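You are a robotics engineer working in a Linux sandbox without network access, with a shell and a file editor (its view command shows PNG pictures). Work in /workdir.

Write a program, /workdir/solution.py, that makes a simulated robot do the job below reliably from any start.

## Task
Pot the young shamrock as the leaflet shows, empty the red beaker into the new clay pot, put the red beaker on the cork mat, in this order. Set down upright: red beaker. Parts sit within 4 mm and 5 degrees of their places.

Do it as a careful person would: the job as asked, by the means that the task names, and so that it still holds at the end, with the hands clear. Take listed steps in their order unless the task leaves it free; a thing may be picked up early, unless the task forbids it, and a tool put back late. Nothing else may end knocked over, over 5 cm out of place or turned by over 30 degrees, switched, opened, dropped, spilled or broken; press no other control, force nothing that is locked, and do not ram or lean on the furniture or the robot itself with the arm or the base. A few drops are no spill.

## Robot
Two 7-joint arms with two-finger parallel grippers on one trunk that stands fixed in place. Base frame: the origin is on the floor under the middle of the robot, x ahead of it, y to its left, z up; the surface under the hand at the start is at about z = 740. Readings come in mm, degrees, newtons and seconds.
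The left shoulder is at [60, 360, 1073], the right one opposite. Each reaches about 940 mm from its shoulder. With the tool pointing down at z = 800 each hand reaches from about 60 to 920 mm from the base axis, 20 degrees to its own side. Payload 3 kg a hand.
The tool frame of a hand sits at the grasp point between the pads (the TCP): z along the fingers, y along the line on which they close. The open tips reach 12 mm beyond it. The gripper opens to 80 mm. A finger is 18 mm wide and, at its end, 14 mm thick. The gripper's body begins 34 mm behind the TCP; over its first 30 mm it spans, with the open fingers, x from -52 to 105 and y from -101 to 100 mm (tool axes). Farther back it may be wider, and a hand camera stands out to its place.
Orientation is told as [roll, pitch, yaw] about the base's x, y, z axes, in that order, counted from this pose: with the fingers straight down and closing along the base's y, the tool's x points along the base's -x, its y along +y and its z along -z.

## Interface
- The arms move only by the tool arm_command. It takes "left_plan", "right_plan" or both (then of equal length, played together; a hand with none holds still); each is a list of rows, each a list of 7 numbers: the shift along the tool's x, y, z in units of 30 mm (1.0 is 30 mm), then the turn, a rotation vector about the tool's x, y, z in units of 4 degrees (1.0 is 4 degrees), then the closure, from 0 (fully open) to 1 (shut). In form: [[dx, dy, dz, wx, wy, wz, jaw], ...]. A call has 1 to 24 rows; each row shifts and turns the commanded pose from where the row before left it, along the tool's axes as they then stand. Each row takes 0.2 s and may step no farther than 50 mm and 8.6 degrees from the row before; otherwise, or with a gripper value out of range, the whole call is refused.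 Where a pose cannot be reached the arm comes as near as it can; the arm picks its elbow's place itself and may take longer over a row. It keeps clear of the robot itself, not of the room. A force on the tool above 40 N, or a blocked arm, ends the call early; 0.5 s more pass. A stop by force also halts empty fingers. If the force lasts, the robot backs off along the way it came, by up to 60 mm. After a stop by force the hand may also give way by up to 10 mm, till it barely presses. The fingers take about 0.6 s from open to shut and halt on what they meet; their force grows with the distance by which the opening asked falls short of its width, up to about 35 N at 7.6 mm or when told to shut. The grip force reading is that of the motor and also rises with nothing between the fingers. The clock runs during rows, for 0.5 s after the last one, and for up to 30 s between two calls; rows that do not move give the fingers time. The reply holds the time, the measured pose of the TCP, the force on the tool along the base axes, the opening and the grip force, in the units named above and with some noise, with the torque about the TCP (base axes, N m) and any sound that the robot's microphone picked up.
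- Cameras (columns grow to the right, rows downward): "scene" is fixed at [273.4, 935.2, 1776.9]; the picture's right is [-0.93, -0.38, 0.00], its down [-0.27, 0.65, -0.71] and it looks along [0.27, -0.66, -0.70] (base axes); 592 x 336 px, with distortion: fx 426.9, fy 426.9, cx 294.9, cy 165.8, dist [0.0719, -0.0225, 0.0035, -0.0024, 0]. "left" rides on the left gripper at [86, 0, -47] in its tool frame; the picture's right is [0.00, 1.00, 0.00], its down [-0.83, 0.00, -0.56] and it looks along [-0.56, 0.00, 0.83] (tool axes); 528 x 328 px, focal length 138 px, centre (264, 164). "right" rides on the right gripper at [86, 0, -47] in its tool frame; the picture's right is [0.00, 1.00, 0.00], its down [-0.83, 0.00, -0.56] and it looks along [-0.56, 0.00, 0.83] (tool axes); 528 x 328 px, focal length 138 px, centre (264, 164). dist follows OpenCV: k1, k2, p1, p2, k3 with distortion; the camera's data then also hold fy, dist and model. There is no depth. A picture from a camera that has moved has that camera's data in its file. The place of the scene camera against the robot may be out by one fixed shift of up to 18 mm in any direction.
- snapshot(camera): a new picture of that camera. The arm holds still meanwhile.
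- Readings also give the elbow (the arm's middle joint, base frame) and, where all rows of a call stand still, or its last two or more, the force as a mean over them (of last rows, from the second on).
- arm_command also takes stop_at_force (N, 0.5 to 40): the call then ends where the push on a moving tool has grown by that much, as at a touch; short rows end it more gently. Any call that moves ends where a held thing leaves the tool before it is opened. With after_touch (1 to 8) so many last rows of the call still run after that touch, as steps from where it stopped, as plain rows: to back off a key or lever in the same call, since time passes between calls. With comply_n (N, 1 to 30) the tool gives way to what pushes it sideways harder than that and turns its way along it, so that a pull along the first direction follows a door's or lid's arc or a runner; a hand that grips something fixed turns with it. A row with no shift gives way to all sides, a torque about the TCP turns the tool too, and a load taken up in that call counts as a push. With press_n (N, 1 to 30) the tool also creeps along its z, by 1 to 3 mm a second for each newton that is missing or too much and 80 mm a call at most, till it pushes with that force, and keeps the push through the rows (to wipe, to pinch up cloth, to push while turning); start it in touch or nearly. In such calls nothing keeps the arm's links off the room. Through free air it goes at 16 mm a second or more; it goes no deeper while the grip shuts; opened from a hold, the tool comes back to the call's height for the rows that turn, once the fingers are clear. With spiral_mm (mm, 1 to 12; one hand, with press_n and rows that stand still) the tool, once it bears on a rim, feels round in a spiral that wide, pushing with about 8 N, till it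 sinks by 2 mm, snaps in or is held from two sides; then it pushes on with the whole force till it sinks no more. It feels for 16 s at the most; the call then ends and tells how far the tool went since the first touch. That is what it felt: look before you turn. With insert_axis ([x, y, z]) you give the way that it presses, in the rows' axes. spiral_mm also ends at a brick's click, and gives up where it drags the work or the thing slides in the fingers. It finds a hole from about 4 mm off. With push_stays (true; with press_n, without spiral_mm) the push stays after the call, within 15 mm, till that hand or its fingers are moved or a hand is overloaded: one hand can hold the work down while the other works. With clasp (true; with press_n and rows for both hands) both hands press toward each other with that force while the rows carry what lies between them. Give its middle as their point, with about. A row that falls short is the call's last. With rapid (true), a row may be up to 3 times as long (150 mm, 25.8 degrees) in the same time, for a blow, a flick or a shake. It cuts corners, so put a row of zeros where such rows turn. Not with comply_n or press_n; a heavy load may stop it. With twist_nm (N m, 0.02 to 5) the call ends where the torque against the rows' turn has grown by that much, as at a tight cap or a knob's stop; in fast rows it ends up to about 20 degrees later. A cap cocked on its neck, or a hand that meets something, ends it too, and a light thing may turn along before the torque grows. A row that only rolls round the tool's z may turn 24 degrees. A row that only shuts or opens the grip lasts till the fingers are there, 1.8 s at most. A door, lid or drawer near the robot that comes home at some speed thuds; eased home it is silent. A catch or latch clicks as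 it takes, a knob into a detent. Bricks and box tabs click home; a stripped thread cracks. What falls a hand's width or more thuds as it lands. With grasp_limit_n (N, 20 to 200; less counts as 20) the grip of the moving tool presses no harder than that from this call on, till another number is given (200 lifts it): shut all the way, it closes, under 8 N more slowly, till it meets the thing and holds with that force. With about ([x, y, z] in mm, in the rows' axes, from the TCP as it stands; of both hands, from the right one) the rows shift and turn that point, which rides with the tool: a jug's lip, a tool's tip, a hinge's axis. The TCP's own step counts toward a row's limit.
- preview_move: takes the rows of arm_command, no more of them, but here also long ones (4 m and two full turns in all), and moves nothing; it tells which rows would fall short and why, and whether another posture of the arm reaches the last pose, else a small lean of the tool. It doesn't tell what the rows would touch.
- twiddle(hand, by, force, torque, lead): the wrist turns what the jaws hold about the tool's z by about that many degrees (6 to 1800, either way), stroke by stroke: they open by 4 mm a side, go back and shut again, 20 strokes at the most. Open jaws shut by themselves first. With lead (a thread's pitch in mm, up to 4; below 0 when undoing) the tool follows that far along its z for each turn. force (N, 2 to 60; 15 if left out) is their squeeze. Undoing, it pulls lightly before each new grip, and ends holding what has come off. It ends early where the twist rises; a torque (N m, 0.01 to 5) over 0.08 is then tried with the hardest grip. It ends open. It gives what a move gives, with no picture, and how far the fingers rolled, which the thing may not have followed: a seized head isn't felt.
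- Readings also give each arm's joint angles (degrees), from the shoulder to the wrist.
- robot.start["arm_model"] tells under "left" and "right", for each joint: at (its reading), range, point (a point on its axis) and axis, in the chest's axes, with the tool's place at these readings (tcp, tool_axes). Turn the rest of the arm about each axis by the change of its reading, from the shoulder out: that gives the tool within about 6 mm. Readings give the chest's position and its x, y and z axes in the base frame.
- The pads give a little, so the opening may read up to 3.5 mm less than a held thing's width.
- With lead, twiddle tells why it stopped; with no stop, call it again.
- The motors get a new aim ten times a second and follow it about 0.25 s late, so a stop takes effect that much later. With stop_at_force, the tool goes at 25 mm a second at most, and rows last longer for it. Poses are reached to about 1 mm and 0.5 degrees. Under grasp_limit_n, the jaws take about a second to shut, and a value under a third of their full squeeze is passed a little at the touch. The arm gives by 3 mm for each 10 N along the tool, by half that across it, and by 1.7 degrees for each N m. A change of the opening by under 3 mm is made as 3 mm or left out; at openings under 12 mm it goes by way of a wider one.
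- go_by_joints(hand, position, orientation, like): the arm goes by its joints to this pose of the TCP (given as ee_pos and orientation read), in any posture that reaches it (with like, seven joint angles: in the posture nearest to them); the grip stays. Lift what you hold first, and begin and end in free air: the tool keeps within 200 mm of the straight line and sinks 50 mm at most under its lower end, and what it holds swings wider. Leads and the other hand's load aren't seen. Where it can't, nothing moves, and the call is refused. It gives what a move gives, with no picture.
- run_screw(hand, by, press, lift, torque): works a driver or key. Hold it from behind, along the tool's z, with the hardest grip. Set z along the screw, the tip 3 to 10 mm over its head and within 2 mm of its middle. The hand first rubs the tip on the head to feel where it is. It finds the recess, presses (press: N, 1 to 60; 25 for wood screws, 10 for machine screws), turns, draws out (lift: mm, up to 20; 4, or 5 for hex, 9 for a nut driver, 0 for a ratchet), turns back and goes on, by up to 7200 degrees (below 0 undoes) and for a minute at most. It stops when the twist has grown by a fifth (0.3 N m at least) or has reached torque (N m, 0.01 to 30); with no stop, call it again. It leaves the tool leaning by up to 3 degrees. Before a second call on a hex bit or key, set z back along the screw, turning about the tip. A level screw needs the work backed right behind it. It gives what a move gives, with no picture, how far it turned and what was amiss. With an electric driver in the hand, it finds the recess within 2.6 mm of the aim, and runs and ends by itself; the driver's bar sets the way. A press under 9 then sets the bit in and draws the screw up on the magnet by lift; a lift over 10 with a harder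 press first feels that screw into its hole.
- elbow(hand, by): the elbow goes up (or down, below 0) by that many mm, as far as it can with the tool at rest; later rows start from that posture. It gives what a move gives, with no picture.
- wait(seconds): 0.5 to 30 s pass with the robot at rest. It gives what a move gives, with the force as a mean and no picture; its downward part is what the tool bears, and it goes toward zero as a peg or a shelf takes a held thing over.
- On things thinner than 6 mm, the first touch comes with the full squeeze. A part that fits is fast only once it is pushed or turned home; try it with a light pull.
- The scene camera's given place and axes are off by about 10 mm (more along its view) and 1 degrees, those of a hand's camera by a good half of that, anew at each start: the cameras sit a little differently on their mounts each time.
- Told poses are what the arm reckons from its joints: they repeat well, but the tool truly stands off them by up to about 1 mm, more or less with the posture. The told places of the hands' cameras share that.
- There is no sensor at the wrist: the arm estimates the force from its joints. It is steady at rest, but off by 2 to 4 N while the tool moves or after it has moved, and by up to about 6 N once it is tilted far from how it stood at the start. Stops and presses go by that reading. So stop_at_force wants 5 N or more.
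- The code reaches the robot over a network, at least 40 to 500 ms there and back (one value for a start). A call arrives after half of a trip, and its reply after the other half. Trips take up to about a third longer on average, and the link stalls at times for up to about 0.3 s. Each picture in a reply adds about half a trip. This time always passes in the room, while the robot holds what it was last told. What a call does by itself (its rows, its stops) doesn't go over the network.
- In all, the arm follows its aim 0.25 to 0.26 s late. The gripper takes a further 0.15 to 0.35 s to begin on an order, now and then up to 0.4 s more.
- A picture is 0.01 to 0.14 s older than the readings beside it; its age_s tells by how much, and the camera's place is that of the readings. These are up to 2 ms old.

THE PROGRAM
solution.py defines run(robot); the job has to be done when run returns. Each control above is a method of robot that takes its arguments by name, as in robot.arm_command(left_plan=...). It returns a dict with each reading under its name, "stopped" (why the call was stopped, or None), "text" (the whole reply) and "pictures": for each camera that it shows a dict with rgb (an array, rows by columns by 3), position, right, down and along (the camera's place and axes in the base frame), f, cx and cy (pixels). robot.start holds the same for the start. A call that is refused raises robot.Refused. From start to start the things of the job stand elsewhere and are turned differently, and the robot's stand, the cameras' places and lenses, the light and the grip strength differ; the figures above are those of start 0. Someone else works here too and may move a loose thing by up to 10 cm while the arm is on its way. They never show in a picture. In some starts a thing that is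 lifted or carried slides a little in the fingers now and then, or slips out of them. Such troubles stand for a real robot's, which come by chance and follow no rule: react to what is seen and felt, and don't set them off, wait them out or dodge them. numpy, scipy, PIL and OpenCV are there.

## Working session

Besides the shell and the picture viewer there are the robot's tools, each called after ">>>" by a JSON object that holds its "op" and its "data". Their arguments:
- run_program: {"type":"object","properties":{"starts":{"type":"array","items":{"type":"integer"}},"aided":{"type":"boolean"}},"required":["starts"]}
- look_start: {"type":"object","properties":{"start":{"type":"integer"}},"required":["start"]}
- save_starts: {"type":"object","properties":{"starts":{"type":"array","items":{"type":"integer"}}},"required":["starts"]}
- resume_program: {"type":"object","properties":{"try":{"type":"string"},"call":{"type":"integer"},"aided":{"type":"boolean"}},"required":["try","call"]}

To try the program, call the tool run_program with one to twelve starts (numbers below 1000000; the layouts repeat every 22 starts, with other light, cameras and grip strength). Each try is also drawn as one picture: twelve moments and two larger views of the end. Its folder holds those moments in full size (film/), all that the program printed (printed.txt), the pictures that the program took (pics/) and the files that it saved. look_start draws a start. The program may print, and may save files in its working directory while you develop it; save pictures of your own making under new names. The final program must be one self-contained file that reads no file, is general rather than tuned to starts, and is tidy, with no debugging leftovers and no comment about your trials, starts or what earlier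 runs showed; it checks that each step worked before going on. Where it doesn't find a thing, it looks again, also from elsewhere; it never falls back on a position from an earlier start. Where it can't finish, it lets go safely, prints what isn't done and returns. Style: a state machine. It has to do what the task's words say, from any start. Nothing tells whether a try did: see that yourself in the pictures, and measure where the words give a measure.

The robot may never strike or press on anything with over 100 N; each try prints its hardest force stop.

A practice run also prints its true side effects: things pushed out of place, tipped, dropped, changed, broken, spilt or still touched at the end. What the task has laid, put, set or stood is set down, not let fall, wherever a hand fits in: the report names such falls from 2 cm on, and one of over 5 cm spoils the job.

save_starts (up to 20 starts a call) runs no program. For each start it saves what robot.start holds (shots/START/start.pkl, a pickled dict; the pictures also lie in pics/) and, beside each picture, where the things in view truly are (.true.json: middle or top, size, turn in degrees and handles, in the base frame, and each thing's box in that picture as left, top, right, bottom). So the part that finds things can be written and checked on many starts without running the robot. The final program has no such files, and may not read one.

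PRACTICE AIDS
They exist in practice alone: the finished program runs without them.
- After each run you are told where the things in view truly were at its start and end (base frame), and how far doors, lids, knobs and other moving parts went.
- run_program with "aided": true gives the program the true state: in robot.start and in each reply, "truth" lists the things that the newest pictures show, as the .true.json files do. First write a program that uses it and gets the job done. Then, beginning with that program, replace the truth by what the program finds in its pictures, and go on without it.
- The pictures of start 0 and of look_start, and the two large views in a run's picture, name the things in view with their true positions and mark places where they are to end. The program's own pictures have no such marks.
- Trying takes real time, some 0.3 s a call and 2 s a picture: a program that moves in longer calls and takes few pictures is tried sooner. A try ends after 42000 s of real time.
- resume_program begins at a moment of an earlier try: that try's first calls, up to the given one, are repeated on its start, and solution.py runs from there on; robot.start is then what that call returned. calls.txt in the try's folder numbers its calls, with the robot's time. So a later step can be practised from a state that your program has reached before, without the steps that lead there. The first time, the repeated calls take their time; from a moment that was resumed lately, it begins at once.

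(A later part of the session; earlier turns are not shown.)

>>> {"op": "run_program", "data": {"starts": [1000,1001,1002,1003]}}

```text
start 1000: the program ran to its end; ended at 773 s after 372 calls; force stops 0; side effects: none; picture: runs/130_start1000/film.png
truly, at the start (base frame, mm): wooden pot stand middle [811.0, -81.0, 750.0], turned -161.0 degrees; yellow name label middle [648.0, -86.0, 769.0], turned -95.0 degrees; glazed saucer middle [614.0, 257.0, 753.0], turned -95.0 degrees; new clay pot middle [815.0, 276.0, 783.0], turned 168.0 degrees; drainage disc middle [599.0, 392.0, 746.0], turned 75.0 degrees; coir disc middle [842.0, 442.0, 747.0], turned 24.0 degrees; young shamrock middle [781.0, -320.0, 763.0], turned 138.0 degrees; red beaker middle [557.0, -79.0, 810.0], turned -76.0 degrees; cork mat top [616.0, -222.0, 745.0], turned -95.0 degrees; first young leaf tuft middle [755.0, -307.0, 830.0], turned to 0.0 degrees (shut -45.0, open 60.0); cork mat middle [616.0, -222.0, 743.0], turned -95.0 degrees; second young leaf tuft middle [763.0, -341.0, 834.0], turned to 0.0 degrees (shut -45.0, open 60.0); fifth young leaf tuft middle [785.0, -293.0, 834.0], turned to 0.0 degrees (shut -45.0, open 60.0); third young leaf tuft middle [795.0, -342.0, 838.0], turned to 0.0 degrees (shut -45.0, open 60.0); fourth young leaf tuft middle [807.0, -315.0, 836.0], turned to 0.0 degrees (shut -45.0, open 60.0); little label block middle [648.0, -86.0, 750.0], turned -95.0 degrees
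truly, at the end (base frame, mm): wooden pot stand middle [811.0, -81.0, 750.0], turned -161.0 degrees; yellow name label middle [783.0, 2.0, 769.0], turned -162.0 degrees; glazed saucer middle [816.0, -95.0, 759.0], turned -152.0 degrees; new clay pot middle [817.0, -94.0, 795.0], turned 68.0 degrees; young shamrock middle [816.0, -95.0, 807.0], turned 145.0 degrees; red beaker middle [618.0, -222.0, 816.0], turned -94.0 degrees; cork mat top [616.0, -222.0, 745.0], turned -95.0 degrees
truly, parts that move: first young leaf tuft turns from -45 (shut) to 60 (open) degrees: 0 at the start, -0.6 to 0 on the way, -0.5 at the end; second young leaf tuft turns from -45 (shut) to 60 (open) degrees: 0 at the start, -18 to 0 on the way, -0.7 at the end; fifth young leaf tuft turns from -45 (shut) to 60 (open) degrees: 0 at the start, -28.4 to 0 on the way, -0.5 at the end; third young leaf tuft turns from -45 (shut) to 60 (open) degrees: 0 at the start, 0 to 0 on the way, 0 at the end; fourth young leaf tuft turns from -45 (shut) to 60 (open) degrees: 0 at the start, 0 to 0 on the way, -0 at the end

start 1001: the program ran to its end; ended at 594 s after 308 calls; force stops 0; side effects: none; picture: runs/130_start1001/film.png
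truly, at the start (base frame, mm): wooden pot stand middle [816.0, -64.0, 750.0], turned -80.0 degrees; yellow name label middle [618.0, -166.0, 769.0], turned -115.0 degrees; glazed saucer middle [624.0, 147.0, 753.0], turned -173.0 degrees; new clay pot middle [834.0, 158.0, 783.0], turned -66.0 degrees; drainage disc middle [648.0, 360.0, 746.0], turned -155.0 degrees; coir disc middle [553.0, 382.0, 747.0], turned 111.0 degrees; young shamrock middle [774.0, -291.0, 763.0], turned 130.0 degrees; red beaker middle [779.0, -395.0, 810.0], turned 159.0 degrees; cork mat top [638.0, -369.0, 745.0], turned -94.0 degrees; second young leaf tuft middle [753.0, -309.0, 834.0], turned to 0.0 degrees (shut -45.0, open 60.0); first young leaf tuft middle [750.0, -274.0, 830.0], turned to 0.0 degrees (shut -45.0, open 60.0); third young leaf tuft middle [784.0, -315.0, 838.0], turned to 0.0 degrees (shut -45.0, open 60.0)
truly, at the end (base frame, mm): wooden pot stand middle [791.0, -80.0, 750.0], turned -80.0 degrees; yellow name label middle [704.0, -94.0, 769.0], turned -81.0 degrees; glazed saucer middle [806.0, -77.0, 759.0], turned 164.0 degrees; new clay pot middle [807.0, -78.0, 795.0], turned -69.0 degrees; young shamrock middle [807.0, -78.0, 807.0], turned 149.0 degrees; red beaker middle [638.0, -369.0, 816.0], turned 140.0 degrees; cork mat top [638.0, -369.0, 745.0], turned -94.0 degrees; cork mat middle [638.0, -369.0, 743.0], turned -94.0 degrees
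truly, parts that move: second young leaf tuft turns from -45 (shut) to 60 (open) degrees: 0 at the start, -17.1 to 0 on the way, -0.6 at the end; first young leaf tuft turns from -45 (shut) to 60 (open) degrees: 0 at the start, -0.6 to 0 on the way, -0.5 at the end; third young leaf tuft turns from -45 (shut) to 60 (open) degrees: 0 at the start, 0 to 0 on the way, 0 at the end; fifth young leaf tuft turns from -45 (shut) to 60 (open) degrees: 0 at the start, -27.9 to 0 on the way, -0.5 at the end; fourth young leaf tuft turns from -45 (shut) to 60 (open) degrees: 0 at the start, -0.6 to 0 on the way, -0.5 at the end

start 1002: the program ran to its end; ended at 765 s after 350 calls; force stops 0; side effects: none; picture: runs/130_start1002/film.png
truly, at the start (base frame, mm): wooden pot stand middle [731.0, 28.0, 750.0], turned 70.0 degrees; yellow name label middle [681.0, -157.0, 769.0], turned -85.0 degrees; glazed saucer middle [685.0, 309.0, 753.0], turned -176.0 degrees; new clay pot middle [851.0, 290.0, 783.0], turned 89.0 degrees; drainage disc middle [594.0, 445.0, 746.0], turned -104.0 degrees; coir disc middle [731.0, 514.0, 747.0], turned -168.0 degrees; young shamrock middle [795.0, -197.0, 763.0], turned -58.0 degrees; red beaker middle [770.0, -323.0, 810.0], turned 75.0 degrees; cork mat top [619.0, -321.0, 745.0], turned 61.0 degrees; fourth young leaf tuft middle [768.0, -194.0, 836.0], turned to 0.0 degrees (shut -45.0, open 60.0); fifth young leaf tuft middle [784.0, -222.0, 834.0], turned to 0.0 degrees (shut -45.0, open 60.0); third young leaf tuft middle [788.0, -172.0, 838.0], turned to 0.0 degrees (shut -45.0, open 60.0); second young leaf tuft middle [818.0, -182.0, 834.0], turned to 0.0 degrees (shut -45.0, open 60.0); first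 young leaf tuft middle [817.0, -216.0, 830.0], turned to 0.0 degrees (shut -45.0, open 60.0); little label block middle [681.0, -157.0, 750.0], turned -85.0 degrees; cork mat middle [619.0, -321.0, 743.0], turned 61.0 degrees
truly, at the end (base frame, mm): wooden pot stand middle [685.0, 27.0, 750.0], turned 58.0 degrees; yellow name label middle [760.0, -20.0, 769.0], turned 58.0 degrees; glazed saucer middle [672.0, 35.0, 759.0], turned 151.0 degrees; new clay pot middle [672.0, 36.0, 795.0], turned 40.0 degrees; coir disc middle [673.0, 36.0, 777.0], turned 159.0 degrees; young shamrock middle [673.0, 36.0, 807.0], turned -1.0 degrees; red beaker middle [620.0, -321.0, 816.0], turned 31.0 degrees; cork mat top [619.0, -321.0, 745.0], turned 61.0 degrees
truly, parts that move: fourth young leaf tuft turns from -45 (shut) to 60 (open) degrees: 0 at the start, -11.1 to 0 on the way, -0.7 at the end; fifth young leaf tuft turns from -45 (shut) to 60 (open) degrees: 0 at the start, 0 to 0 on the way, 0 at the end; third young leaf tuft turns from -45 (shut) to 60 (open) degrees: 0 at the start, -0.1 to 0.1 on the way, -0.1 at the end; second young leaf tuft turns from -45 (shut) to 60 (open) degrees: 0 at the start, -21.8 to 0 on the way, -0.4 at the end; first young leaf tuft turns from -45 (shut) to 60 (open) degrees: 0 at the start, -0.1 to 0 on the way, -0.1 at the end

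start 1003: the program ran to its end; ended at 901 s after 402 calls; force stops 0; side effects: none; picture: runs/130_start1003/film.png
truly, at the start (base frame, mm): wooden pot stand middle [805.0, -172.0, 750.0], turned -81.0 degrees; yellow name label middle [606.0, -288.0, 769.0], turned -100.0 degrees; glazed saucer middle [623.0, 104.0, 753.0], turned -31.0 degrees; new clay pot middle [827.0, 35.0, 783.0], turned -6.0 degrees; drainage disc middle [653.0, 277.0, 746.0], turned 17.0 degrees; coir disc middle [869.0, 288.0, 747.0], turned 35.0 degrees; young shamrock middle [762.0, -368.0, 763.0], turned -156.0 degrees; red beaker middle [850.0, -505.0, 810.0], turned 160.0 degrees; cork mat top [710.0, -528.0, 745.0], turned -115.0 degrees; fifth young leaf tuft middle [739.0, -353.0, 834.0], turned to 0.0 degrees (shut -45.0, open 60.0); first young leaf tuft middle [739.0, -386.0, 830.0], turned to 0.0 degrees (shut -45.0, open 60.0); fourth young leaf tuft middle [768.0, -342.0, 836.0], turned to 0.0 degrees (shut -45.0, open 60.0); second young leaf tuft middle [773.0, -393.0, 834.0], turned to 0.0 degrees (shut -45.0, open 60.0); third young leaf tuft middle [787.0, -364.0, 838.0], turned to 0.0 degrees (shut -45.0, open 60.0); little label block middle [606.0, -288.0, 750.0], turned -100.0 degrees
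truly, at the end (base frame, mm): wooden pot stand middle [805.0, -172.0, 750.0], turned -81.0 degrees; yellow name label middle [719.0, -186.0, 769.0], turned -81.0 degrees; glazed saucer middle [820.0, -170.0, 759.0], turned -51.0 degrees; new clay pot middle [820.0, -170.0, 795.0], turned -16.0 degrees; coir disc middle [823.0, -169.0, 777.0], turned -147.0 degrees; young shamrock middle [822.0, -170.0, 807.0], turned -154.0 degrees; red beaker middle [711.0, -528.0, 816.0], turned 119.0 degrees; cork mat top [710.0, -528.0, 745.0], turned -115.0 degrees
truly, parts that move: fifth young leaf tuft turns from -45 (shut) to 60 (open) degrees: 0 at the start, -28 to 0 on the way, -0.5 at the end; first young leaf tuft turns from -45 (shut) to 60 (open) degrees: 0 at the start, -3.6 to 0 on the way, -0.5 at the end; fourth young leaf tuft turns from -45 (shut) to 60 (open) degrees: 0 at the start, -0.7 to 0 on the way, -0.6 at the end; second young leaf tuft turns from -45 (shut) to 60 (open) degrees: 0 at the start, -17.9 to 0 on the way, -0.5 at the end; third young leaf tuft turns from -45 (shut) to 60 (open) degrees: 0 at the start, -0.7 to 0.2 on the way, -0.7 at the end
```

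```bash
cd /workdir; ls runs/130_start1000 | head -20; ls runs/130_start1000/film | head -20; for d in runs/130_start*; do stat -c '%y %n' $d/* | sort | tail -1 | cut -c12-19,36-; cat $d/printed.txt; done; tail -3 runs/130_start1000/calls.txt
```

```text
calls.txt
film
film.png
pics
printed.txt
solution.py
00_0s.png
01_26s.png
02_71s.png
03_97s.png
04_123s.png
05_178s.png
06_246s.png
07_308s.png
08_390s.png
09_484s.png
10_633s.png
11_773s.png
08:54:22 runs/130_start1000/film
08:51:53 runs/130_start1001/film
08:55:58 runs/130_start1002/film
08:55:26 runs/130_start1003/film
370 769.4 s snapshot
371 770.9 s arm_command
372 773.2 s go_by_joints
```

View /workdir/runs/130_start1000/film.png

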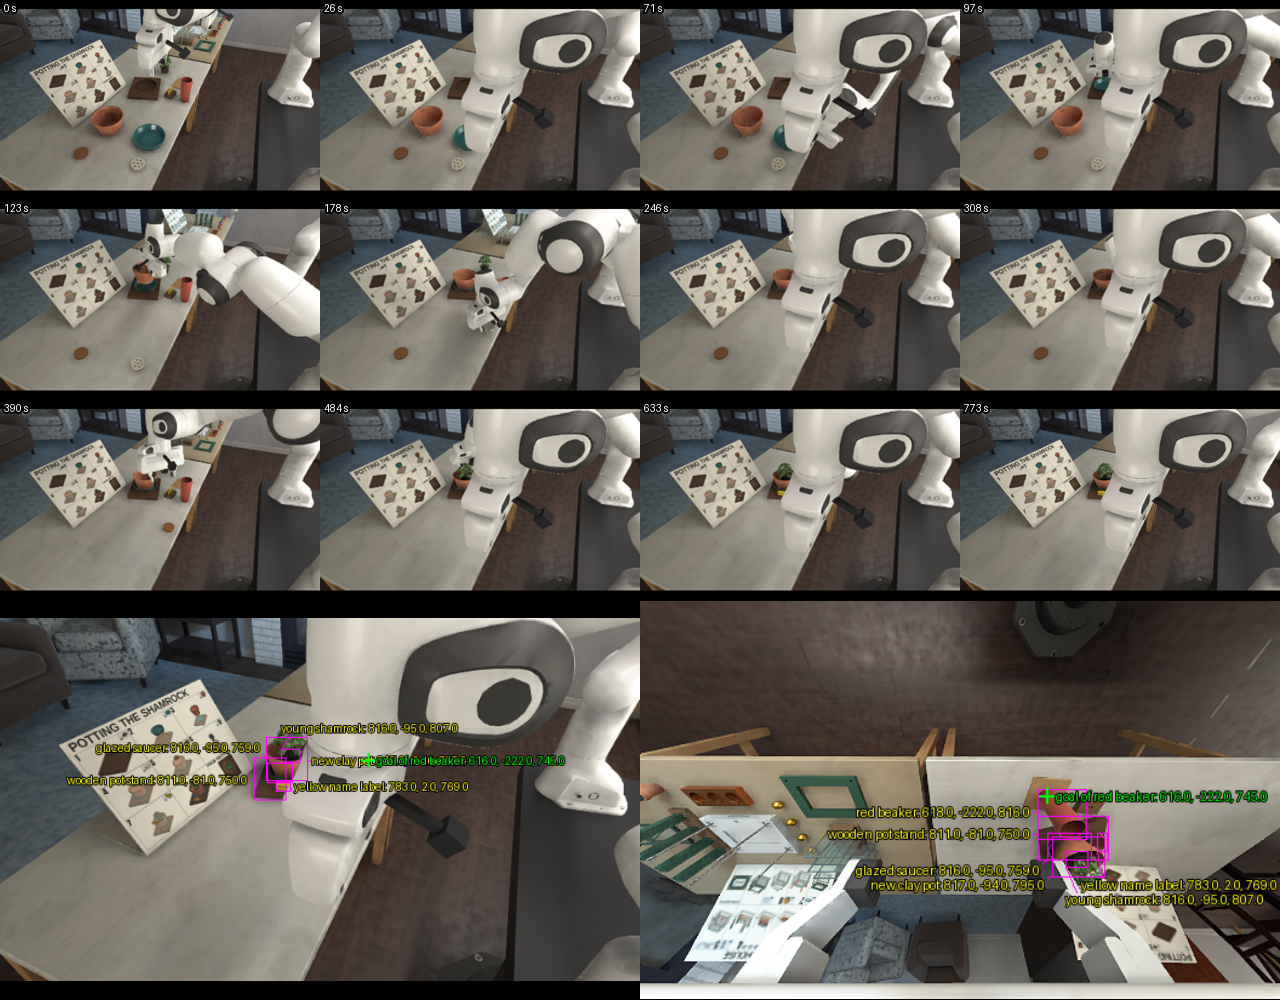

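```bash
cd /workdir
rm -rf tmp/bak130 && cp -r src tmp/bak130; sed -n 1,94p src/20_arm.py
```

```text
# -------------------------------------------------------------------------------------------------------- arms

# How far the wrist lies behind the TCP, and how far it gets from the shoulder.
HAND, REACH = 207.0, 810.0

# Balls that fill the forearm: their offsets from the wrist, sideways and toward the elbow, and their radii.
FOREARM = ((-8, 0, 55), (35, 0, 56), (80, 0, 59), (85, 60, 46), (80, 120, 44), (50, 180, 55), (0, 220, 62),
           (0, 300, 65))


class Chain:
    """The kinematics of one arm, for many postures at once."""

    def __init__(self, model, chest, chest_axes):
        axes, origin = np.array(chest_axes, float).T, np.array(chest, float)
        self.at = np.radians(model["at"])
        self.low, self.high = np.radians(model["range"]).T
        self.points = np.array(model["point"]) @ axes.T + origin
        self.axes = unit(np.array(model["axis"]) @ axes.T)
        self.tool = frame(axes @ model["tcp"] + origin, axes @ np.array(model["tool_axes"]).T)
        self.cross = np.array([np.cross(np.eye(3), axis) for axis in self.axes])
        self.shoulder = self.points[0]

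    def forward(self, joints):
        """The tool's poses, and a point on each joint's axis with its direction."""
        count = len(joints)
        turned, moved = np.tile(np.eye(3), (count, 1, 1)), np.zeros((count, 3))
        points, axes = np.empty((count, 7, 3)), np.empty((count, 7, 3))
        for j, cross in enumerate(self.cross):
            points[:, j], axes[:, j] = turned @ self.points[j] + moved, turned @ self.axes[j]
            angle = (joints[:, j] - self.at[j])[:, None, None]
            turned = turned @ (np.eye(3) + np.sin(angle) * cross + (1 - np.cos(angle)) * (cross @ cross))
            moved = points[:, j] - turned @ self.points[j]
        poses = np.tile(np.eye(4), (count, 1, 1))
        poses[:, :3, :3], poses[:, :3, 3] = turned, moved
        return poses @ self.tool, points, axes

    def converge(self, joints, goals, rounds):
        """Postures near the given ones that reach the goals with the elbow up, and whether they do."""
        joints = joints.copy()
        for left in range(rounds, -1, -1):
            poses, points, axes = self.forward(joints)
            twist = Rotation.from_matrix(goals[..., :3, :3] @ np.swapaxes(poses[:, :3, :3], 1, 2)).as_rotvec()
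            error = np.hstack([(place_of(goals) - place_of(poses)) / 300, twist])
            size = np.linalg.norm(error, axis=1)
            if not left:
                return joints, size < 0.004
            error *= np.minimum(1.0, 0.4 / np.maximum(size, 1e-9))[:, None]
            effect = np.concatenate([np.cross(axes, place_of(poses)[:, None] - points) / 300, axes], axis=2)
            drift = np.zeros_like(joints)
            drift[:, 2] = -0.2 * joints[:, 2] * (left > 2)
            error -= np.einsum("nj,njk->nk", drift, effect)
            normal = np.swapaxes(effect, 1, 2) @ effect + 1e-3 * np.eye(6)
            joints += drift + (effect @ np.linalg.solve(normal, error[..., None]))[..., 0]
            joints[:, :6] = np.clip(joints[:, :6], self.low[:6], self.high[:6])

    def strain(self, joints, caution):
        """How awkward postures are; infinite next to a joint's stop, a stretched elbow or a straight wrist."""
        room = np.degrees(np.minimum(joints - self.low, self.high - joints))
        room[:, 3] = np.minimum(room[:, 3], np.degrees(joints[:, 3]) - 32)
        room[:, 5] = np.minimum(room[:, 5], np.degrees(joints[:, 5]) - 8)
        return np.where(room.min(axis=1) > 7 * caution, ((14 / np.maximum(room, 1.0)) ** 2).sum(axis=1), np.inf)

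    def solve(self, goals, caution=1.0):
        """The easiest posture for each goal, and its strain."""
        wrists = np.radians([0.0, 100.0, -100.0])
        goals = np.repeat(goals, len(wrists), axis=0)
        reach = place_of(backed(goals, HAND)) - self.shoulder
        seeds = np.tile(np.radians([0.0, 20.0, 0.0, 95.0, 0.0, 85.0, 0.0]), (len(goals), 1))
        seeds[:, 0] = np.arctan2(reach[:, 1], reach[:, 0]) * self.axes[0, 2]
        seeds[:, 4] = np.resize(wrists, len(goals))
        poses, _, axes = self.forward(seeds)
        roll = np.swapaxes(poses[:, :3, :3], 1, 2) @ goals[:, :3, :3]
        sense = np.sum(axes[:, 6] * poses[:, :3, 2], axis=1)
        seeds[:, 6] = sense * np.arctan2(roll[:, 1, 0] - roll[:, 0, 1], roll[:, 0, 0] + roll[:, 1, 1])
        joints, reached = self.converge(seeds, goals, 24)
        joints[:, 6] = (joints[:, 6] - self.low[6]) % (2 * np.pi) + self.low[6]
        strain = np.where(reached, self.strain(joints, caution), np.inf).reshape(-1, len(wrists))
        best = strain.argmin(axis=1)
        each = np.arange(len(best))
        return joints.reshape(-1, len(wrists), 7)[each, best], strain[each, best]

    def clearance(self, joints, world):
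        """The gap that wrist and forearm leave in each posture; the forearm joins the wrist from one side."""
        poses, points, axes = self.forward(joints)
        elbow, wrist, aside = points[:, 3], points[:, 5], axes[:, 5]
        back = axes[:, 4] * np.sign(np.sum(axes[:, 4] * (elbow - wrist), axis=1, keepdims=True))
        balls = [(place_of(backed(poses, depth)), radius) for depth, radius in ((150, 48), (HAND, 56), (245, 50))]
        balls += [(wrist + out * aside + up * back, radius) for out, up, radius in FOREARM]
        centres, radii = zip(*balls, (elbow, 65))
        return (world.distance(np.stack(centres, axis=1), 90.0) - radii).min(axis=1)

    def trace(self, joints, poses, caution):
        """The postures on a way through these poses, and the worst strain on it."""
```

>>> {"op": "run_program", "data": {"starts": [1004,1005,1006,1007,1008,1009,1010,1011,1012,1013,1014,1015]}}

```text
start 1004: the program ran to its end; ended at 825 s after 383 calls; force stops 0; side effects: none; picture: runs/131_start1004/film.png
truly, at the start (base frame, mm): wooden pot stand middle [766.0, -48.0, 750.0], turned -84.0 degrees; yellow name label middle [688.0, -228.0, 769.0], turned -119.0 degrees; glazed saucer middle [612.0, 168.0, 753.0], turned -167.0 degrees; new clay pot middle [809.0, 149.0, 783.0], turned -88.0 degrees; drainage disc middle [611.0, 332.0, 746.0], turned 127.0 degrees; coir disc middle [836.0, 313.0, 747.0], turned 22.0 degrees; young shamrock middle [822.0, -199.0, 763.0], turned 78.0 degrees; red beaker middle [800.0, -322.0, 810.0], turned 32.0 degrees; cork mat top [642.0, -393.0, 745.0], turned -178.0 degrees
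truly, at the end (base frame, mm): wooden pot stand middle [766.0, -48.0, 750.0], turned -84.0 degrees; yellow name label middle [679.0, -58.0, 769.0], turned -84.0 degrees; glazed saucer middle [783.0, -46.0, 759.0], turned -177.0 degrees; new clay pot middle [783.0, -48.0, 795.0], turned -91.0 degrees; young shamrock middle [782.0, -44.0, 807.0], turned 80.0 degrees; red beaker middle [643.0, -395.0, 816.0], turned 1.0 degrees; cork mat top [642.0, -393.0, 745.0], turned -178.0 degrees; cork mat middle [642.0, -393.0, 743.0], turned -178.0 degrees
truly, parts that move: first young leaf tuft turns from -45 (shut) to 60 (open) degrees: 0 at the start, 0 to 0 on the way, -0 at the end; second young leaf tuft turns from -45 (shut) to 60 (open) degrees: 0 at the start, -21 to 0 on the way, -0.5 at the end; fifth young leaf tuft turns from -45 (shut) to 60 (open) degrees: 0 at the start, 0 to 0 on the way, -0 at the end; third young leaf tuft turns from -45 (shut) to 60 (open) degrees: 0 at the start, -0.8 to 0 on the way, -0.7 at the end; fourth young leaf tuft turns from -45 (shut) to 60 (open) degrees: 0 at the start, -12.4 to 0 on the way, -0.4 at the end

start 1005: the program ran to its end; ended at 764 s after 354 calls; force stops 0; side effects: none; picture: runs/131_start1005/film.png
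truly, at the start (base frame, mm): wooden pot stand middle [812.0, -82.0, 750.0], turned -110.0 degrees; yellow name label middle [609.0, -144.0, 769.0], turned -70.0 degrees; glazed saucer middle [604.0, 166.0, 753.0], turned 111.0 degrees; new clay pot middle [829.0, 148.0, 783.0], turned -73.0 degrees; drainage disc middle [755.0, 321.0, 746.0], turned 152.0 degrees; coir disc middle [630.0, 384.0, 747.0], turned 109.0 degrees; young shamrock middle [803.0, -316.0, 763.0], turned 89.0 degrees; red beaker middle [762.0, -401.0, 810.0], turned 75.0 degrees; cork mat top [651.0, -374.0, 745.0], turned -86.0 degrees; second young leaf tuft middle [775.0, -316.0, 834.0], turned to 0.0 degrees (shut -45.0, open 60.0); third young leaf tuft middle [795.0, -341.0, 838.0], turned to 0.0 degrees (shut -45.0, open 60.0); first young leaf tuft middle [795.0, -288.0, 830.0], turned to 0.0 degrees (shut -45.0, open 60.0); fourth young leaf tuft middle [824.0, -333.0, 836.0], turned to 0.0 degrees (shut -45.0, open 60.0); cork mat middle [651.0, -374.0, 743.0], turned -86.0 degrees; fifth young leaf tuft middle [826.0, -301.0, 834.0], turned to 0.0 degrees (shut -45.0, open 60.0)
truly, at the end (base frame, mm): wooden pot stand middle [786.0, -98.0, 750.0], turned -110.0 degrees; yellow name label middle [703.0, -69.0, 769.0], turned -109.0 degrees; glazed saucer middle [801.0, -104.0, 759.0], turned 94.0 degrees; new clay pot middle [801.0, -104.0, 795.0], turned -91.0 degrees; young shamrock middle [800.0, -101.0, 807.0], turned 137.0 degrees; red beaker middle [651.0, -376.0, 816.0], turned 65.0 degrees; cork mat top [651.0, -374.0, 745.0], turned -86.0 degrees; cork mat middle [651.0, -374.0, 743.0], turned -86.0 degrees
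truly, parts that move: second young leaf tuft turns from -45 (shut) to 60 (open) degrees: 0 at the start, -18.5 to 0 on the way, -0.6 at the end; third young leaf tuft turns from -45 (shut) to 60 (open) degrees: 0 at the start, 0 to 0 on the way, -0 at the end; first young leaf tuft turns from -45 (shut) to 60 (open) degrees: 0 at the start, -5.5 to 0 on the way, -0.6 at the end; fourth young leaf tuft turns from -45 (shut) to 60 (open) degrees: 0 at the start, 0 to 0 on the way, 0 at the end; fifth young leaf tuft turns from -45 (shut) to 60 (open) degrees: 0 at the start, -28.5 to 0 on the way, -0.6 at the end

start 1006: the program ran to its end; ended at 815 s after 369 calls; force stops 0; side effects: none; picture: runs/131_start1006/film.png
truly, at the start (base frame, mm): wooden pot stand middle [788.0, -122.0, 750.0], turned -96.0 degrees; yellow name label middle [641.0, -301.0, 769.0], turned -118.0 degrees; glazed saucer middle [627.0, 153.0, 753.0], turned 59.0 degrees; new clay pot middle [835.0, 89.0, 783.0], turned -17.0 degrees; drainage disc middle [599.0, 313.0, 746.0], turned -96.0 degrees; coir disc middle [852.0, 261.0, 747.0], turned -57.0 degrees; young shamrock middle [611.0, -178.0, 763.0], turned -173.0 degrees; red beaker middle [862.0, -295.0, 810.0], turned -178.0 degrees; cork mat top [736.0, -460.0, 745.0], turned -151.0 degrees; first young leaf tuft middle [584.0, -189.0, 830.0], turned to 0.0 degrees (shut -45.0, open 60.0); second young leaf tuft middle [615.0, -205.0, 834.0], turned to 0.0 degrees (shut -45.0, open 60.0); fifth young leaf tuft middle [593.0, -157.0, 834.0], turned to 0.0 degrees (shut -45.0, open 60.0); third young leaf tuft middle [637.0, -182.0, 838.0], turned to 0.0 degrees (shut -45.0, open 60.0); fourth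 young leaf tuft middle [625.0, -155.0, 836.0], turned to 0.0 degrees (shut -45.0, open 60.0); little label block middle [641.0, -301.0, 750.0], turned -118.0 degrees
truly, at the end (base frame, mm): wooden pot stand middle [788.0, -122.0, 750.0], turned -96.0 degrees; yellow name label middle [701.0, -112.0, 769.0], turned -97.0 degrees; glazed saucer middle [804.0, -124.0, 759.0], turned 38.0 degrees; new clay pot middle [803.0, -123.0, 795.0], turned -25.0 degrees; young shamrock middle [803.0, -124.0, 807.0], turned 137.0 degrees; red beaker middle [736.0, -460.0, 816.0], turned 45.0 degrees; cork mat top [736.0, -460.0, 745.0], turned -151.0 degrees
truly, parts that move: first young leaf tuft turns from -45 (shut) to 60 (open) degrees: 0 at the start, -4.7 to 0 on the way, -0.6 at the end; second young leaf tuft turns from -45 (shut) to 60 (open) degrees: 0 at the start, -16.4 to 0 on the way, -0.7 at the end; fifth young leaf tuft turns from -45 (shut) to 60 (open) degrees: 0 at the start, -28.4 to 0 on the way, -0.5 at the end; third young leaf tuft turns from -45 (shut) to 60 (open) degrees: 0 at the start, 0 to 0 on the way, 0 at the end; fourth young leaf tuft turns from -45 (shut) to 60 (open) degrees: 0 at the start, -0.3 to 0 on the way, -0.2 at the end

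start 1007: the program ran to its end; ended at 529 s after 277 calls; force stops 0; side effects: none; picture: runs/131_start1007/film.png
truly, at the start (base frame, mm): wooden pot stand middle [769.0, -22.0, 750.0], turned -91.0 degrees; yellow name label middle [627.0, -185.0, 769.0], turned -111.0 degrees; glazed saucer middle [648.0, 228.0, 753.0], turned -1.0 degrees; new clay pot middle [867.0, 312.0, 783.0], turned 83.0 degrees; drainage disc middle [642.0, 467.0, 746.0], turned -122.0 degrees; coir disc middle [774.0, 154.0, 747.0], turned -65.0 degrees; young shamrock middle [823.0, -156.0, 763.0], turned -2.0 degrees; red beaker middle [572.0, -20.0, 810.0], turned -14.0 degrees; cork mat top [729.0, -317.0, 745.0], turned 125.0 degrees; third young leaf tuft middle [799.0, -148.0, 838.0], turned to 0.0 degrees (shut -45.0, open 60.0); fourth young leaf tuft middle [807.0, -177.0, 836.0], turned to 0.0 degrees (shut -45.0, open 60.0); second young leaf tuft middle [824.0, -128.0, 834.0], turned to 0.0 degrees (shut -45.0, open 60.0); little label block middle [627.0, -185.0, 750.0], turned -111.0 degrees; fifth young leaf tuft middle [838.0, -179.0, 834.0], turned to 0.0 degrees (shut -45.0, open 60.0); first young leaf tuft middle [852.0, -149.0, 830.0], turned to 0.0 degrees (shut -45.0, open 60.0)
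truly, at the end (base frame, mm): wooden pot stand middle [769.0, -22.0, 750.0], turned -91.0 degrees; yellow name label middle [681.0, -21.0, 769.0], turned -91.0 degrees; glazed saucer middle [785.0, -23.0, 759.0], turned -34.0 degrees; new clay pot middle [785.0, -24.0, 795.0], turned 66.0 degrees; young shamrock middle [785.0, -22.0, 807.0], turned -2.0 degrees; red beaker middle [728.0, -316.0, 816.0], turned -9.0 degrees; cork mat top [729.0, -318.0, 745.0], turned 124.0 degrees
truly, parts that move: third young leaf tuft turns from -45 (shut) to 60 (open) degrees: 0 at the start, -0.4 to 0 on the way, -0.1 at the end; fourth young leaf tuft turns from -45 (shut) to 60 (open) degrees: 0 at the start, -12.4 to 0 on the way, -0.4 at the end; second young leaf tuft turns from -45 (shut) to 60 (open) degrees: 0 at the start, -20.9 to 0 on the way, -0.7 at the end; fifth young leaf tuft turns from -45 (shut) to 60 (open) degrees: 0 at the start, -0.1 to 0 on the way, -0.1 at the end; first young leaf tuft turns from -45 (shut) to 60 (open) degrees: 0 at the start, 0 to 0 on the way, -0 at the end

start 1008: the program ran to its end; ended at 649 s after 309 calls; force stops 0; side effects: none; picture: runs/131_start1008/film.png
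truly, at the start (base frame, mm): wooden pot stand middle [814.0, -247.0, 750.0], turned -133.0 degrees; yellow name label middle [640.0, -245.0, 769.0], turned -90.0 degrees; glazed saucer middle [633.0, 99.0, 753.0], turned -139.0 degrees; new clay pot middle [841.0, 67.0, 783.0], turned 111.0 degrees; drainage disc middle [772.0, 415.0, 746.0], turned -7.0 degrees; coir disc middle [633.0, 260.0, 747.0], turned 78.0 degrees; young shamrock middle [563.0, -259.0, 763.0], turned -8.0 degrees; red beaker middle [588.0, -89.0, 810.0], turned -42.0 degrees; cork mat top [605.0, -371.0, 745.0], turned -87.0 degrees; fifth young leaf tuft middle [576.0, -284.0, 834.0], turned to 0.0 degrees (shut -45.0, open 60.0); fourth young leaf tuft middle [545.0, -279.0, 836.0], turned to 0.0 degrees (shut -45.0, open 60.0); third young leaf tuft middle [540.0, -249.0, 838.0], turned to 0.0 degrees (shut -45.0, open 60.0); first young leaf tuft middle [592.0, -255.0, 830.0], turned to 0.0 degrees (shut -45.0, open 60.0); second young leaf tuft middle [566.0, -232.0, 834.0], turned to 0.0 degrees (shut -45.0, open 60.0); cork mat middle [605.0, -371.0, 743.0], turned -87.0 degrees; little label block middle [640.0, -245.0, 750.0], turned -90.0 degrees
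truly, at the end (base frame, mm): wooden pot stand middle [814.0, -247.0, 750.0], turned -133.0 degrees; yellow name label middle [750.0, -187.0, 769.0], turned -132.0 degrees; glazed saucer middle [826.0, -259.0, 759.0], turned 179.0 degrees; new clay pot middle [826.0, -259.0, 795.0], turned 82.0 degrees; drainage disc middle [824.0, -260.0, 765.0], turned -69.0 degrees; young shamrock middle [825.0, -259.0, 807.0], turned -120.0 degrees; red beaker middle [606.0, -373.0, 816.0], turned -54.0 degrees; cork mat top [605.0, -371.0, 745.0], turned -87.0 degrees; cork mat middle [605.0, -371.0, 743.0], turned -87.0 degrees
truly, parts that move: fifth young leaf tuft turns from -45 (shut) to 60 (open) degrees: 0 at the start, -33.4 to 0 on the way, -0.5 at the end; fourth young leaf tuft turns from -45 (shut) to 60 (open) degrees: 0 at the start, 0 to 0.1 on the way, 0.1 at the end; third young leaf tuft turns from -45 (shut) to 60 (open) degrees: 0 at the start, -0.7 to 0 on the way, -0.7 at the end; first young leaf tuft turns from -45 (shut) to 60 (open) degrees: 0 at the start, -2 to 0 on the way, -0.4 at the end; second young leaf tuft turns from -45 (shut) to 60 (open) degrees: 0 at the start, -17.6 to 0 on the way, -0.5 at the end

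start 1009: the program ran to its end; ended at 756 s after 409 calls; force stops 0; side effects: none; picture: runs/131_start1009/film.png
truly, at the start (base frame, mm): wooden pot stand middle [766.0, 30.0, 750.0], turned -2.0 degrees; yellow name label middle [616.0, -68.0, 769.0], turned -73.0 degrees; glazed saucer middle [581.0, 285.0, 753.0], turned -114.0 degrees; new clay pot middle [802.0, 271.0, 783.0], turned -66.0 degrees; drainage disc middle [566.0, 469.0, 746.0], turned 144.0 degrees; coir disc middle [919.0, 421.0, 747.0], turned 4.0 degrees; young shamrock middle [877.0, -241.0, 763.0], turned 70.0 degrees; red beaker middle [754.0, -204.0, 810.0], turned -40.0 degrees; cork mat top [777.0, -384.0, 745.0], turned -10.0 degrees; second young leaf tuft middle [851.0, -232.0, 834.0], turned to 0.0 degrees (shut -45.0, open 60.0); little label block middle [616.0, -68.0, 750.0], turned -73.0 degrees; third young leaf tuft middle [861.0, -262.0, 838.0], turned to 0.0 degrees (shut -45.0, open 60.0); first young leaf tuft middle [879.0, -212.0, 830.0], turned to 0.0 degrees (shut -45.0, open 60.0); fourth young leaf tuft middle [891.0, -263.0, 836.0], turned to 0.0 degrees (shut -45.0, open 60.0); fifth young leaf tuft middle [903.0, -234.0, 834.0], turned to 0.0 degrees (shut -45.0, open 60.0)
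truly, at the end (base frame, mm): wooden pot stand middle [766.0, 30.0, 750.0], turned -2.0 degrees; yellow name label middle [763.0, -57.0, 769.0], turned -2.0 degrees; glazed saucer middle [767.0, 45.0, 759.0], turned -146.0 degrees; new clay pot middle [767.0, 45.0, 795.0], turned -81.0 degrees; young shamrock middle [768.0, 45.0, 807.0], turned 103.0 degrees; red beaker middle [779.0, -385.0, 816.0], turned 160.0 degrees; cork mat top [777.0, -384.0, 745.0], turned -10.0 degrees
truly, parts that move: second young leaf tuft turns from -45 (shut) to 60 (open) degrees: 0 at the start, -21.9 to 0 on the way, -0.5 at the end; third young leaf tuft turns from -45 (shut) to 60 (open) degrees: 0 at the start, -0.1 to 0 on the way, 0 at the end; first young leaf tuft turns from -45 (shut) to 60 (open) degrees: 0 at the start, -0.7 to 0.7 on the way, -0.6 at the end; fourth young leaf tuft turns from -45 (shut) to 60 (open) degrees: 0 at the start, -11.6 to 0 on the way, -0.7 at the end; fifth young leaf tuft turns from -45 (shut) to 60 (open) degrees: 0 at the start, -0.7 to 0 on the way, -0.7 at the end

start 1010: the program ran to its end; ended at 643 s after 344 calls; force stops 0; side effects: none; picture: runs/131_start1010/film.png
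truly, at the start (base frame, mm): wooden pot stand middle [770.0, 21.0, 750.0], turned 105.0 degrees; yellow name label middle [630.0, -148.0, 769.0], turned -67.0 degrees; glazed saucer middle [631.0, 239.0, 753.0], turned 103.0 degrees; new clay pot middle [842.0, 262.0, 783.0], turned -101.0 degrees; drainage disc middle [567.0, 405.0, 746.0], turned 18.0 degrees; coir disc middle [695.0, 391.0, 747.0], turned -16.0 degrees; young shamrock middle [827.0, -150.0, 763.0], turned 113.0 degrees; red beaker middle [718.0, -236.0, 810.0], turned 0.0 degrees; cork mat top [608.0, -316.0, 745.0], turned -79.0 degrees; little label block middle [630.0, -148.0, 750.0], turned -67.0 degrees
truly, at the end (base frame, mm): wooden pot stand middle [732.0, 43.0, 750.0], turned 131.0 degrees; yellow name label middle [798.0, 100.0, 769.0], turned 131.0 degrees; glazed saucer middle [719.0, 32.0, 759.0], turned 67.0 degrees; new clay pot middle [719.0, 33.0, 795.0], turned -120.0 degrees; young shamrock middle [720.0, 33.0, 807.0], turned 157.0 degrees; red beaker middle [610.0, -316.0, 816.0], turned -34.0 degrees; cork mat top [608.0, -316.0, 745.0], turned -79.0 degrees; cork mat middle [608.0, -316.0, 743.0], turned -79.0 degrees
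truly, parts that move: first young leaf tuft turns from -45 (shut) to 60 (open) degrees: 0 at the start, -0.8 to 0 on the way, -0.5 at the end; fifth young leaf tuft turns from -45 (shut) to 60 (open) degrees: 0 at the start, -34.6 to 0 on the way, -0.5 at the end; second young leaf tuft turns from -45 (shut) to 60 (open) degrees: 0 at the start, -17.9 to 0 on the way, -0.6 at the end; third young leaf tuft turns from -45 (shut) to 60 (open) degrees: 0 at the start, 0 to 0 on the way, 0 at the end; fourth young leaf tuft turns from -45 (shut) to 60 (open) degrees: 0 at the start, -0.7 to 0 on the way, -0.7 at the end

start 1011: the program ran to its end; ended at 565 s after 263 calls; force stops 0; side effects: none; picture: runs/131_start1011/film.png
truly, at the start (base frame, mm): wooden pot stand middle [764.0, -71.0, 750.0], turned -89.0 degrees; yellow name label middle [631.0, -218.0, 769.0], turned -63.0 degrees; glazed saucer middle [657.0, 156.0, 753.0], turned -86.0 degrees; new clay pot middle [839.0, 196.0, 783.0], turned -105.0 degrees; drainage disc middle [592.0, 296.0, 746.0], turned 154.0 degrees; coir disc middle [905.0, 375.0, 747.0], turned -97.0 degrees; young shamrock middle [779.0, -325.0, 763.0], turned -88.0 degrees; red beaker middle [744.0, -236.0, 810.0], turned -176.0 degrees; cork mat top [597.0, -356.0, 745.0], turned 6.0 degrees; little label block middle [631.0, -218.0, 750.0], turned -63.0 degrees; fourth young leaf tuft middle [757.0, -310.0, 836.0], turned to 0.0 degrees (shut -45.0, open 60.0); fifth young leaf tuft middle [757.0, -341.0, 834.0], turned to 0.0 degrees (shut -45.0, open 60.0); cork mat middle [597.0, -356.0, 743.0], turned 6.0 degrees; third young leaf tuft middle [786.0, -300.0, 838.0], turned to 0.0 degrees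 (shut -45.0, open 60.0); first young leaf tuft middle [788.0, -353.0, 830.0], turned to 0.0 degrees (shut -45.0, open 60.0); second young leaf tuft middle [807.0, -323.0, 834.0], turned to 0.0 degrees (shut -45.0, open 60.0)
truly, at the end (base frame, mm): wooden pot stand middle [764.0, -71.0, 750.0], turned -89.0 degrees; yellow name label middle [676.0, -73.0, 769.0], turned -89.0 degrees; glazed saucer middle [779.0, -71.0, 759.0], turned -130.0 degrees; new clay pot middle [781.0, -70.0, 795.0], turned -122.0 degrees; young shamrock middle [780.0, -72.0, 807.0], turned -83.0 degrees; red beaker middle [599.0, -358.0, 816.0], turned 40.0 degrees; cork mat top [597.0, -356.0, 745.0], turned 6.0 degrees; cork mat middle [597.0, -356.0, 743.0], turned 6.0 degrees
truly, parts that move: fourth young leaf tuft turns from -45 (shut) to 60 (open) degrees: 0 at the start, 0 to 0 on the way, -0 at the end; fifth young leaf tuft turns from -45 (shut) to 60 (open) degrees: 0 at the start, -28.7 to 0 on the way, -0.7 at the end; third young leaf tuft turns from -45 (shut) to 60 (open) degrees: 0 at the start, 0 to 0 on the way, 0 at the end; first young leaf tuft turns from -45 (shut) to 60 (open) degrees: 0 at the start, -3.4 to 0 on the way, -0.6 at the end; second young leaf tuft turns from -45 (shut) to 60 (open) degrees: 0 at the start, -17.9 to 0 on the way, -0.6 at the end

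start 1012: the program ran to its end; ended at 1016 s after 510 calls; force stops 0; side effects: none; picture: runs/131_start1012/film.png
truly, at the start (base frame, mm): wooden pot stand middle [799.0, -62.0, 750.0], turned -110.0 degrees; yellow name label middle [611.0, -185.0, 769.0], turned -66.0 degrees; glazed saucer middle [638.0, 170.0, 753.0], turned -9.0 degrees; new clay pot middle [815.0, 155.0, 783.0], turned -90.0 degrees; drainage disc middle [842.0, 308.0, 746.0], turned -101.0 degrees; coir disc middle [613.0, 445.0, 747.0], turned 102.0 degrees; young shamrock middle [736.0, -260.0, 763.0], turned -36.0 degrees; red beaker middle [878.0, -312.0, 810.0], turned -62.0 degrees; cork mat top [658.0, -388.0, 745.0], turned 8.0 degrees; fourth young leaf tuft middle [711.0, -268.0, 836.0], turned to 0.0 degrees (shut -45.0, open 60.0); third young leaf tuft middle [720.0, -239.0, 838.0], turned to 0.0 degrees (shut -45.0, open 60.0); fifth young leaf tuft middle [735.0, -287.0, 834.0], turned to 0.0 degrees (shut -45.0, open 60.0); second young leaf tuft middle [752.0, -237.0, 834.0], turned to 0.0 degrees (shut -45.0, open 60.0); first young leaf tuft middle [764.0, -270.0, 830.0], turned to 0.0 degrees (shut -45.0, open 60.0); little label block middle [611.0, -185.0, 750.0], turned -66.0 degrees
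truly, at the end (base frame, mm): wooden pot stand middle [799.0, -61.0, 750.0], turned -123.0 degrees; yellow name label middle [726.0, -13.0, 769.0], turned -123.0 degrees; glazed saucer middle [812.0, -70.0, 759.0], turned -22.0 degrees; new clay pot middle [813.0, -70.0, 795.0], turned -91.0 degrees; young shamrock middle [812.0, -70.0, 807.0], turned -1.0 degrees; red beaker middle [658.0, -388.0, 816.0], turned -102.0 degrees; cork mat top [658.0, -388.0, 745.0], turned 8.0 degrees
truly, parts that move: fourth young leaf tuft turns from -45 (shut) to 60 (open) degrees: 0 at the start, -11.6 to 0 on the way, -0.6 at the end; third young leaf tuft turns from -45 (shut) to 60 (open) degrees: 0 at the start, -0.1 to 0 on the way, -0 at the end; fifth young leaf tuft turns from -45 (shut) to 60 (open) degrees: 0 at the start, 0 to 0.1 on the way, 0 at the end; second young leaf tuft turns from -45 (shut) to 60 (open) degrees: 0 at the start, -21.9 to 0 on the way, -0.6 at the end; first young leaf tuft turns from -45 (shut) to 60 (open) degrees: 0 at the start, 0 to 0 on the way, -0 at the end

start 1013: the program ran to its end; ended at 727 s after 365 calls; force stops 1, the hardest at 40 N; side effects: none; picture: runs/131_start1013/film.png
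truly, at the start (base frame, mm): wooden pot stand middle [815.0, -55.0, 750.0], turned -97.0 degrees; yellow name label middle [632.0, -222.0, 769.0], turned -104.0 degrees; glazed saucer middle [592.0, 110.0, 753.0], turned 177.0 degrees; new clay pot middle [826.0, 201.0, 783.0], turned -81.0 degrees; drainage disc middle [592.0, 292.0, 746.0], turned -47.0 degrees; coir disc middle [780.0, 340.0, 747.0], turned 86.0 degrees; young shamrock middle [804.0, -223.0, 763.0], turned 8.0 degrees; red beaker middle [842.0, -348.0, 810.0], turned -130.0 degrees; cork mat top [652.0, -360.0, 745.0], turned 30.0 degrees; third young leaf tuft middle [779.0, -219.0, 838.0], turned to 0.0 degrees (shut -45.0, open 60.0); fourth young leaf tuft middle [791.0, -246.0, 836.0], turned to 0.0 degrees (shut -45.0, open 60.0); fifth young leaf tuft middle [823.0, -243.0, 834.0], turned to 0.0 degrees (shut -45.0, open 60.0); second young leaf tuft middle [800.0, -196.0, 834.0], turned to 0.0 degrees (shut -45.0, open 60.0); cork mat middle [652.0, -360.0, 743.0], turned 30.0 degrees
truly, at the end (base frame, mm): wooden pot stand middle [790.0, -70.0, 750.0], turned -97.0 degrees; yellow name label middle [704.0, -58.0, 769.0], turned -97.0 degrees; glazed saucer middle [807.0, -73.0, 759.0], turned 158.0 degrees; new clay pot middle [807.0, -73.0, 795.0], turned -92.0 degrees; young shamrock middle [810.0, -74.0, 807.0], turned 12.0 degrees; red beaker middle [654.0, -359.0, 816.0], turned 124.0 degrees; cork mat top [652.0, -360.0, 745.0], turned 30.0 degrees
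truly, parts that move: third young leaf tuft turns from -45 (shut) to 60 (open) degrees: 0 at the start, -0.7 to 0 on the way, -0.4 at the end; fourth young leaf tuft turns from -45 (shut) to 60 (open) degrees: 0 at the start, -12 to 0 on the way, -0.2 at the end; fifth young leaf tuft turns from -45 (shut) to 60 (open) degrees: 0 at the start, -0.2 to 0 on the way, -0.2 at the end; second young leaf tuft turns from -45 (shut) to 60 (open) degrees: 0 at the start, -21.2 to 0 on the way, -0.7 at the end; first young leaf tuft turns from -45 (shut) to 60 (open) degrees: 0 at the start, -0.8 to 0.6 on the way, -0.5 at the end

start 1014: the program ran to its end; ended at 541 s after 271 calls; force stops 1, the hardest at 40 N; side effects: none; picture: runs/131_start1014/film.png
truly, at the start (base frame, mm): wooden pot stand middle [787.0, 32.0, 750.0], turned 7.0 degrees; yellow name label middle [623.0, -75.0, 769.0], turned -109.0 degrees; glazed saucer middle [629.0, 288.0, 753.0], turned 36.0 degrees; new clay pot middle [857.0, 389.0, 783.0], turned 113.0 degrees; drainage disc middle [569.0, 468.0, 746.0], turned 135.0 degrees; coir disc middle [691.0, 504.0, 747.0], turned -70.0 degrees; young shamrock middle [805.0, -151.0, 763.0], turned 12.0 degrees; red beaker middle [783.0, -391.0, 810.0], turned 35.0 degrees; cork mat top [647.0, -246.0, 745.0], turned -43.0 degrees; third young leaf tuft middle [780.0, -150.0, 838.0], turned to 0.0 degrees (shut -45.0, open 60.0); fourth young leaf tuft middle [794.0, -176.0, 836.0], turned to 0.0 degrees (shut -45.0, open 60.0); second young leaf tuft middle [799.0, -124.0, 834.0], turned to 0.0 degrees (shut -45.0, open 60.0); fifth young leaf tuft middle [825.0, -170.0, 834.0], turned to 0.0 degrees (shut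 -45.0, open 60.0); cork mat middle [647.0, -246.0, 743.0], turned -43.0 degrees; little label block middle [623.0, -75.0, 750.0], turned -109.0 degrees; first young leaf tuft middle [831.0, -138.0, 830.0], turned to 0.0 degrees (shut -45.0, open 60.0)
truly, at the end (base frame, mm): wooden pot stand middle [787.0, 32.0, 750.0], turned 7.0 degrees; yellow name label middle [798.0, -55.0, 769.0], turned 7.0 degrees; glazed saucer middle [786.0, 46.0, 759.0], turned 46.0 degrees; new clay pot middle [785.0, 47.0, 795.0], turned 90.0 degrees; coir disc middle [787.0, 47.0, 777.0], turned -102.0 degrees; young shamrock middle [786.0, 49.0, 807.0], turned 24.0 degrees; red beaker middle [648.0, -247.0, 816.0], turned 87.0 degrees; cork mat top [647.0, -246.0, 745.0], turned -43.0 degrees
truly, parts that move: third young leaf tuft turns from -45 (shut) to 60 (open) degrees: 0 at the start, 0 to 0.9 on the way, 0.6 at the end; fourth young leaf tuft turns from -45 (shut) to 60 (open) degrees: 0 at the start, -12.4 to 0 on the way, -0.6 at the end; second young leaf tuft turns from -45 (shut) to 60 (open) degrees: 0 at the start, -21.4 to 0 on the way, -0.7 at the end; fifth young leaf tuft turns from -45 (shut) to 60 (open) degrees: 0 at the start, 0 to 0 on the way, -0 at the end; first young leaf tuft turns from -45 (shut) to 60 (open) degrees: 0 at the start, 0 to 0 on the way, 0 at the end

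start 1015: the program ran to its end; ended at 631 s after 312 calls; force stops 0; side effects: none; picture: runs/131_start1015/film.png
truly, at the start (base frame, mm): wooden pot stand middle [741.0, 20.0, 750.0], turned -89.0 degrees; yellow name label middle [632.0, -127.0, 769.0], turned -100.0 degrees; glazed saucer middle [639.0, 271.0, 753.0], turned -81.0 degrees; new clay pot middle [852.0, 247.0, 783.0], turned -76.0 degrees; drainage disc middle [782.0, 441.0, 746.0], turned -102.0 degrees; coir disc middle [615.0, 434.0, 747.0], turned 7.0 degrees; young shamrock middle [670.0, -422.0, 763.0], turned 180.0 degrees; red beaker middle [753.0, -165.0, 810.0], turned 157.0 degrees; cork mat top [625.0, -265.0, 745.0], turned -118.0 degrees; little label block middle [632.0, -127.0, 750.0], turned -100.0 degrees; fifth young leaf tuft middle [655.0, -400.0, 834.0], turned to 0.0 degrees (shut -45.0, open 60.0); cork mat middle [625.0, -265.0, 743.0], turned -118.0 degrees; fourth young leaf tuft middle [686.0, -401.0, 836.0], turned to 0.0 degrees (shut -45.0, open 60.0); first young leaf tuft middle [642.0, -430.0, 830.0], turned to 0.0 degrees (shut -45.0, open 60.0); third young leaf tuft middle [695.0, -429.0, 838.0], turned to 0.0 degrees (shut -45.0, open 60.0); second young leaf tuft middle [670.0, -450.0, 834.0], turned to 0.0 degrees (shut -45.0, open 60.0)
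truly, at the end (base frame, mm): wooden pot stand middle [741.0, 20.0, 750.0], turned -89.0 degrees; yellow name label middle [654.0, 19.0, 769.0], turned -89.0 degrees; glazed saucer middle [755.0, 21.0, 759.0], turned -138.0 degrees; new clay pot middle [756.0, 20.0, 795.0], turned -132.0 degrees; young shamrock middle [758.0, 21.0, 807.0], turned 121.0 degrees; red beaker middle [622.0, -264.0, 816.0], turned 10.0 degrees; cork mat top [625.0, -265.0, 745.0], turned -118.0 degrees
truly, parts that move: fifth young leaf tuft turns from -45 (shut) to 60 (open) degrees: 0 at the start, -0.7 to 0 on the way, -0.7 at the end; fourth young leaf tuft turns from -45 (shut) to 60 (open) degrees: 0 at the start, -12 to 0 on the way, -0.6 at the end; first young leaf tuft turns from -45 (shut) to 60 (open) degrees: 0 at the start, 0 to 0.1 on the way, 0 at the end; third young leaf tuft turns from -45 (shut) to 60 (open) degrees: 0 at the start, -0.1 to 0.1 on the way, 0.1 at the end; second young leaf tuft turns from -45 (shut) to 60 (open) degrees: 0 at the start, -21.5 to 0 on the way, -0.5 at the end
```

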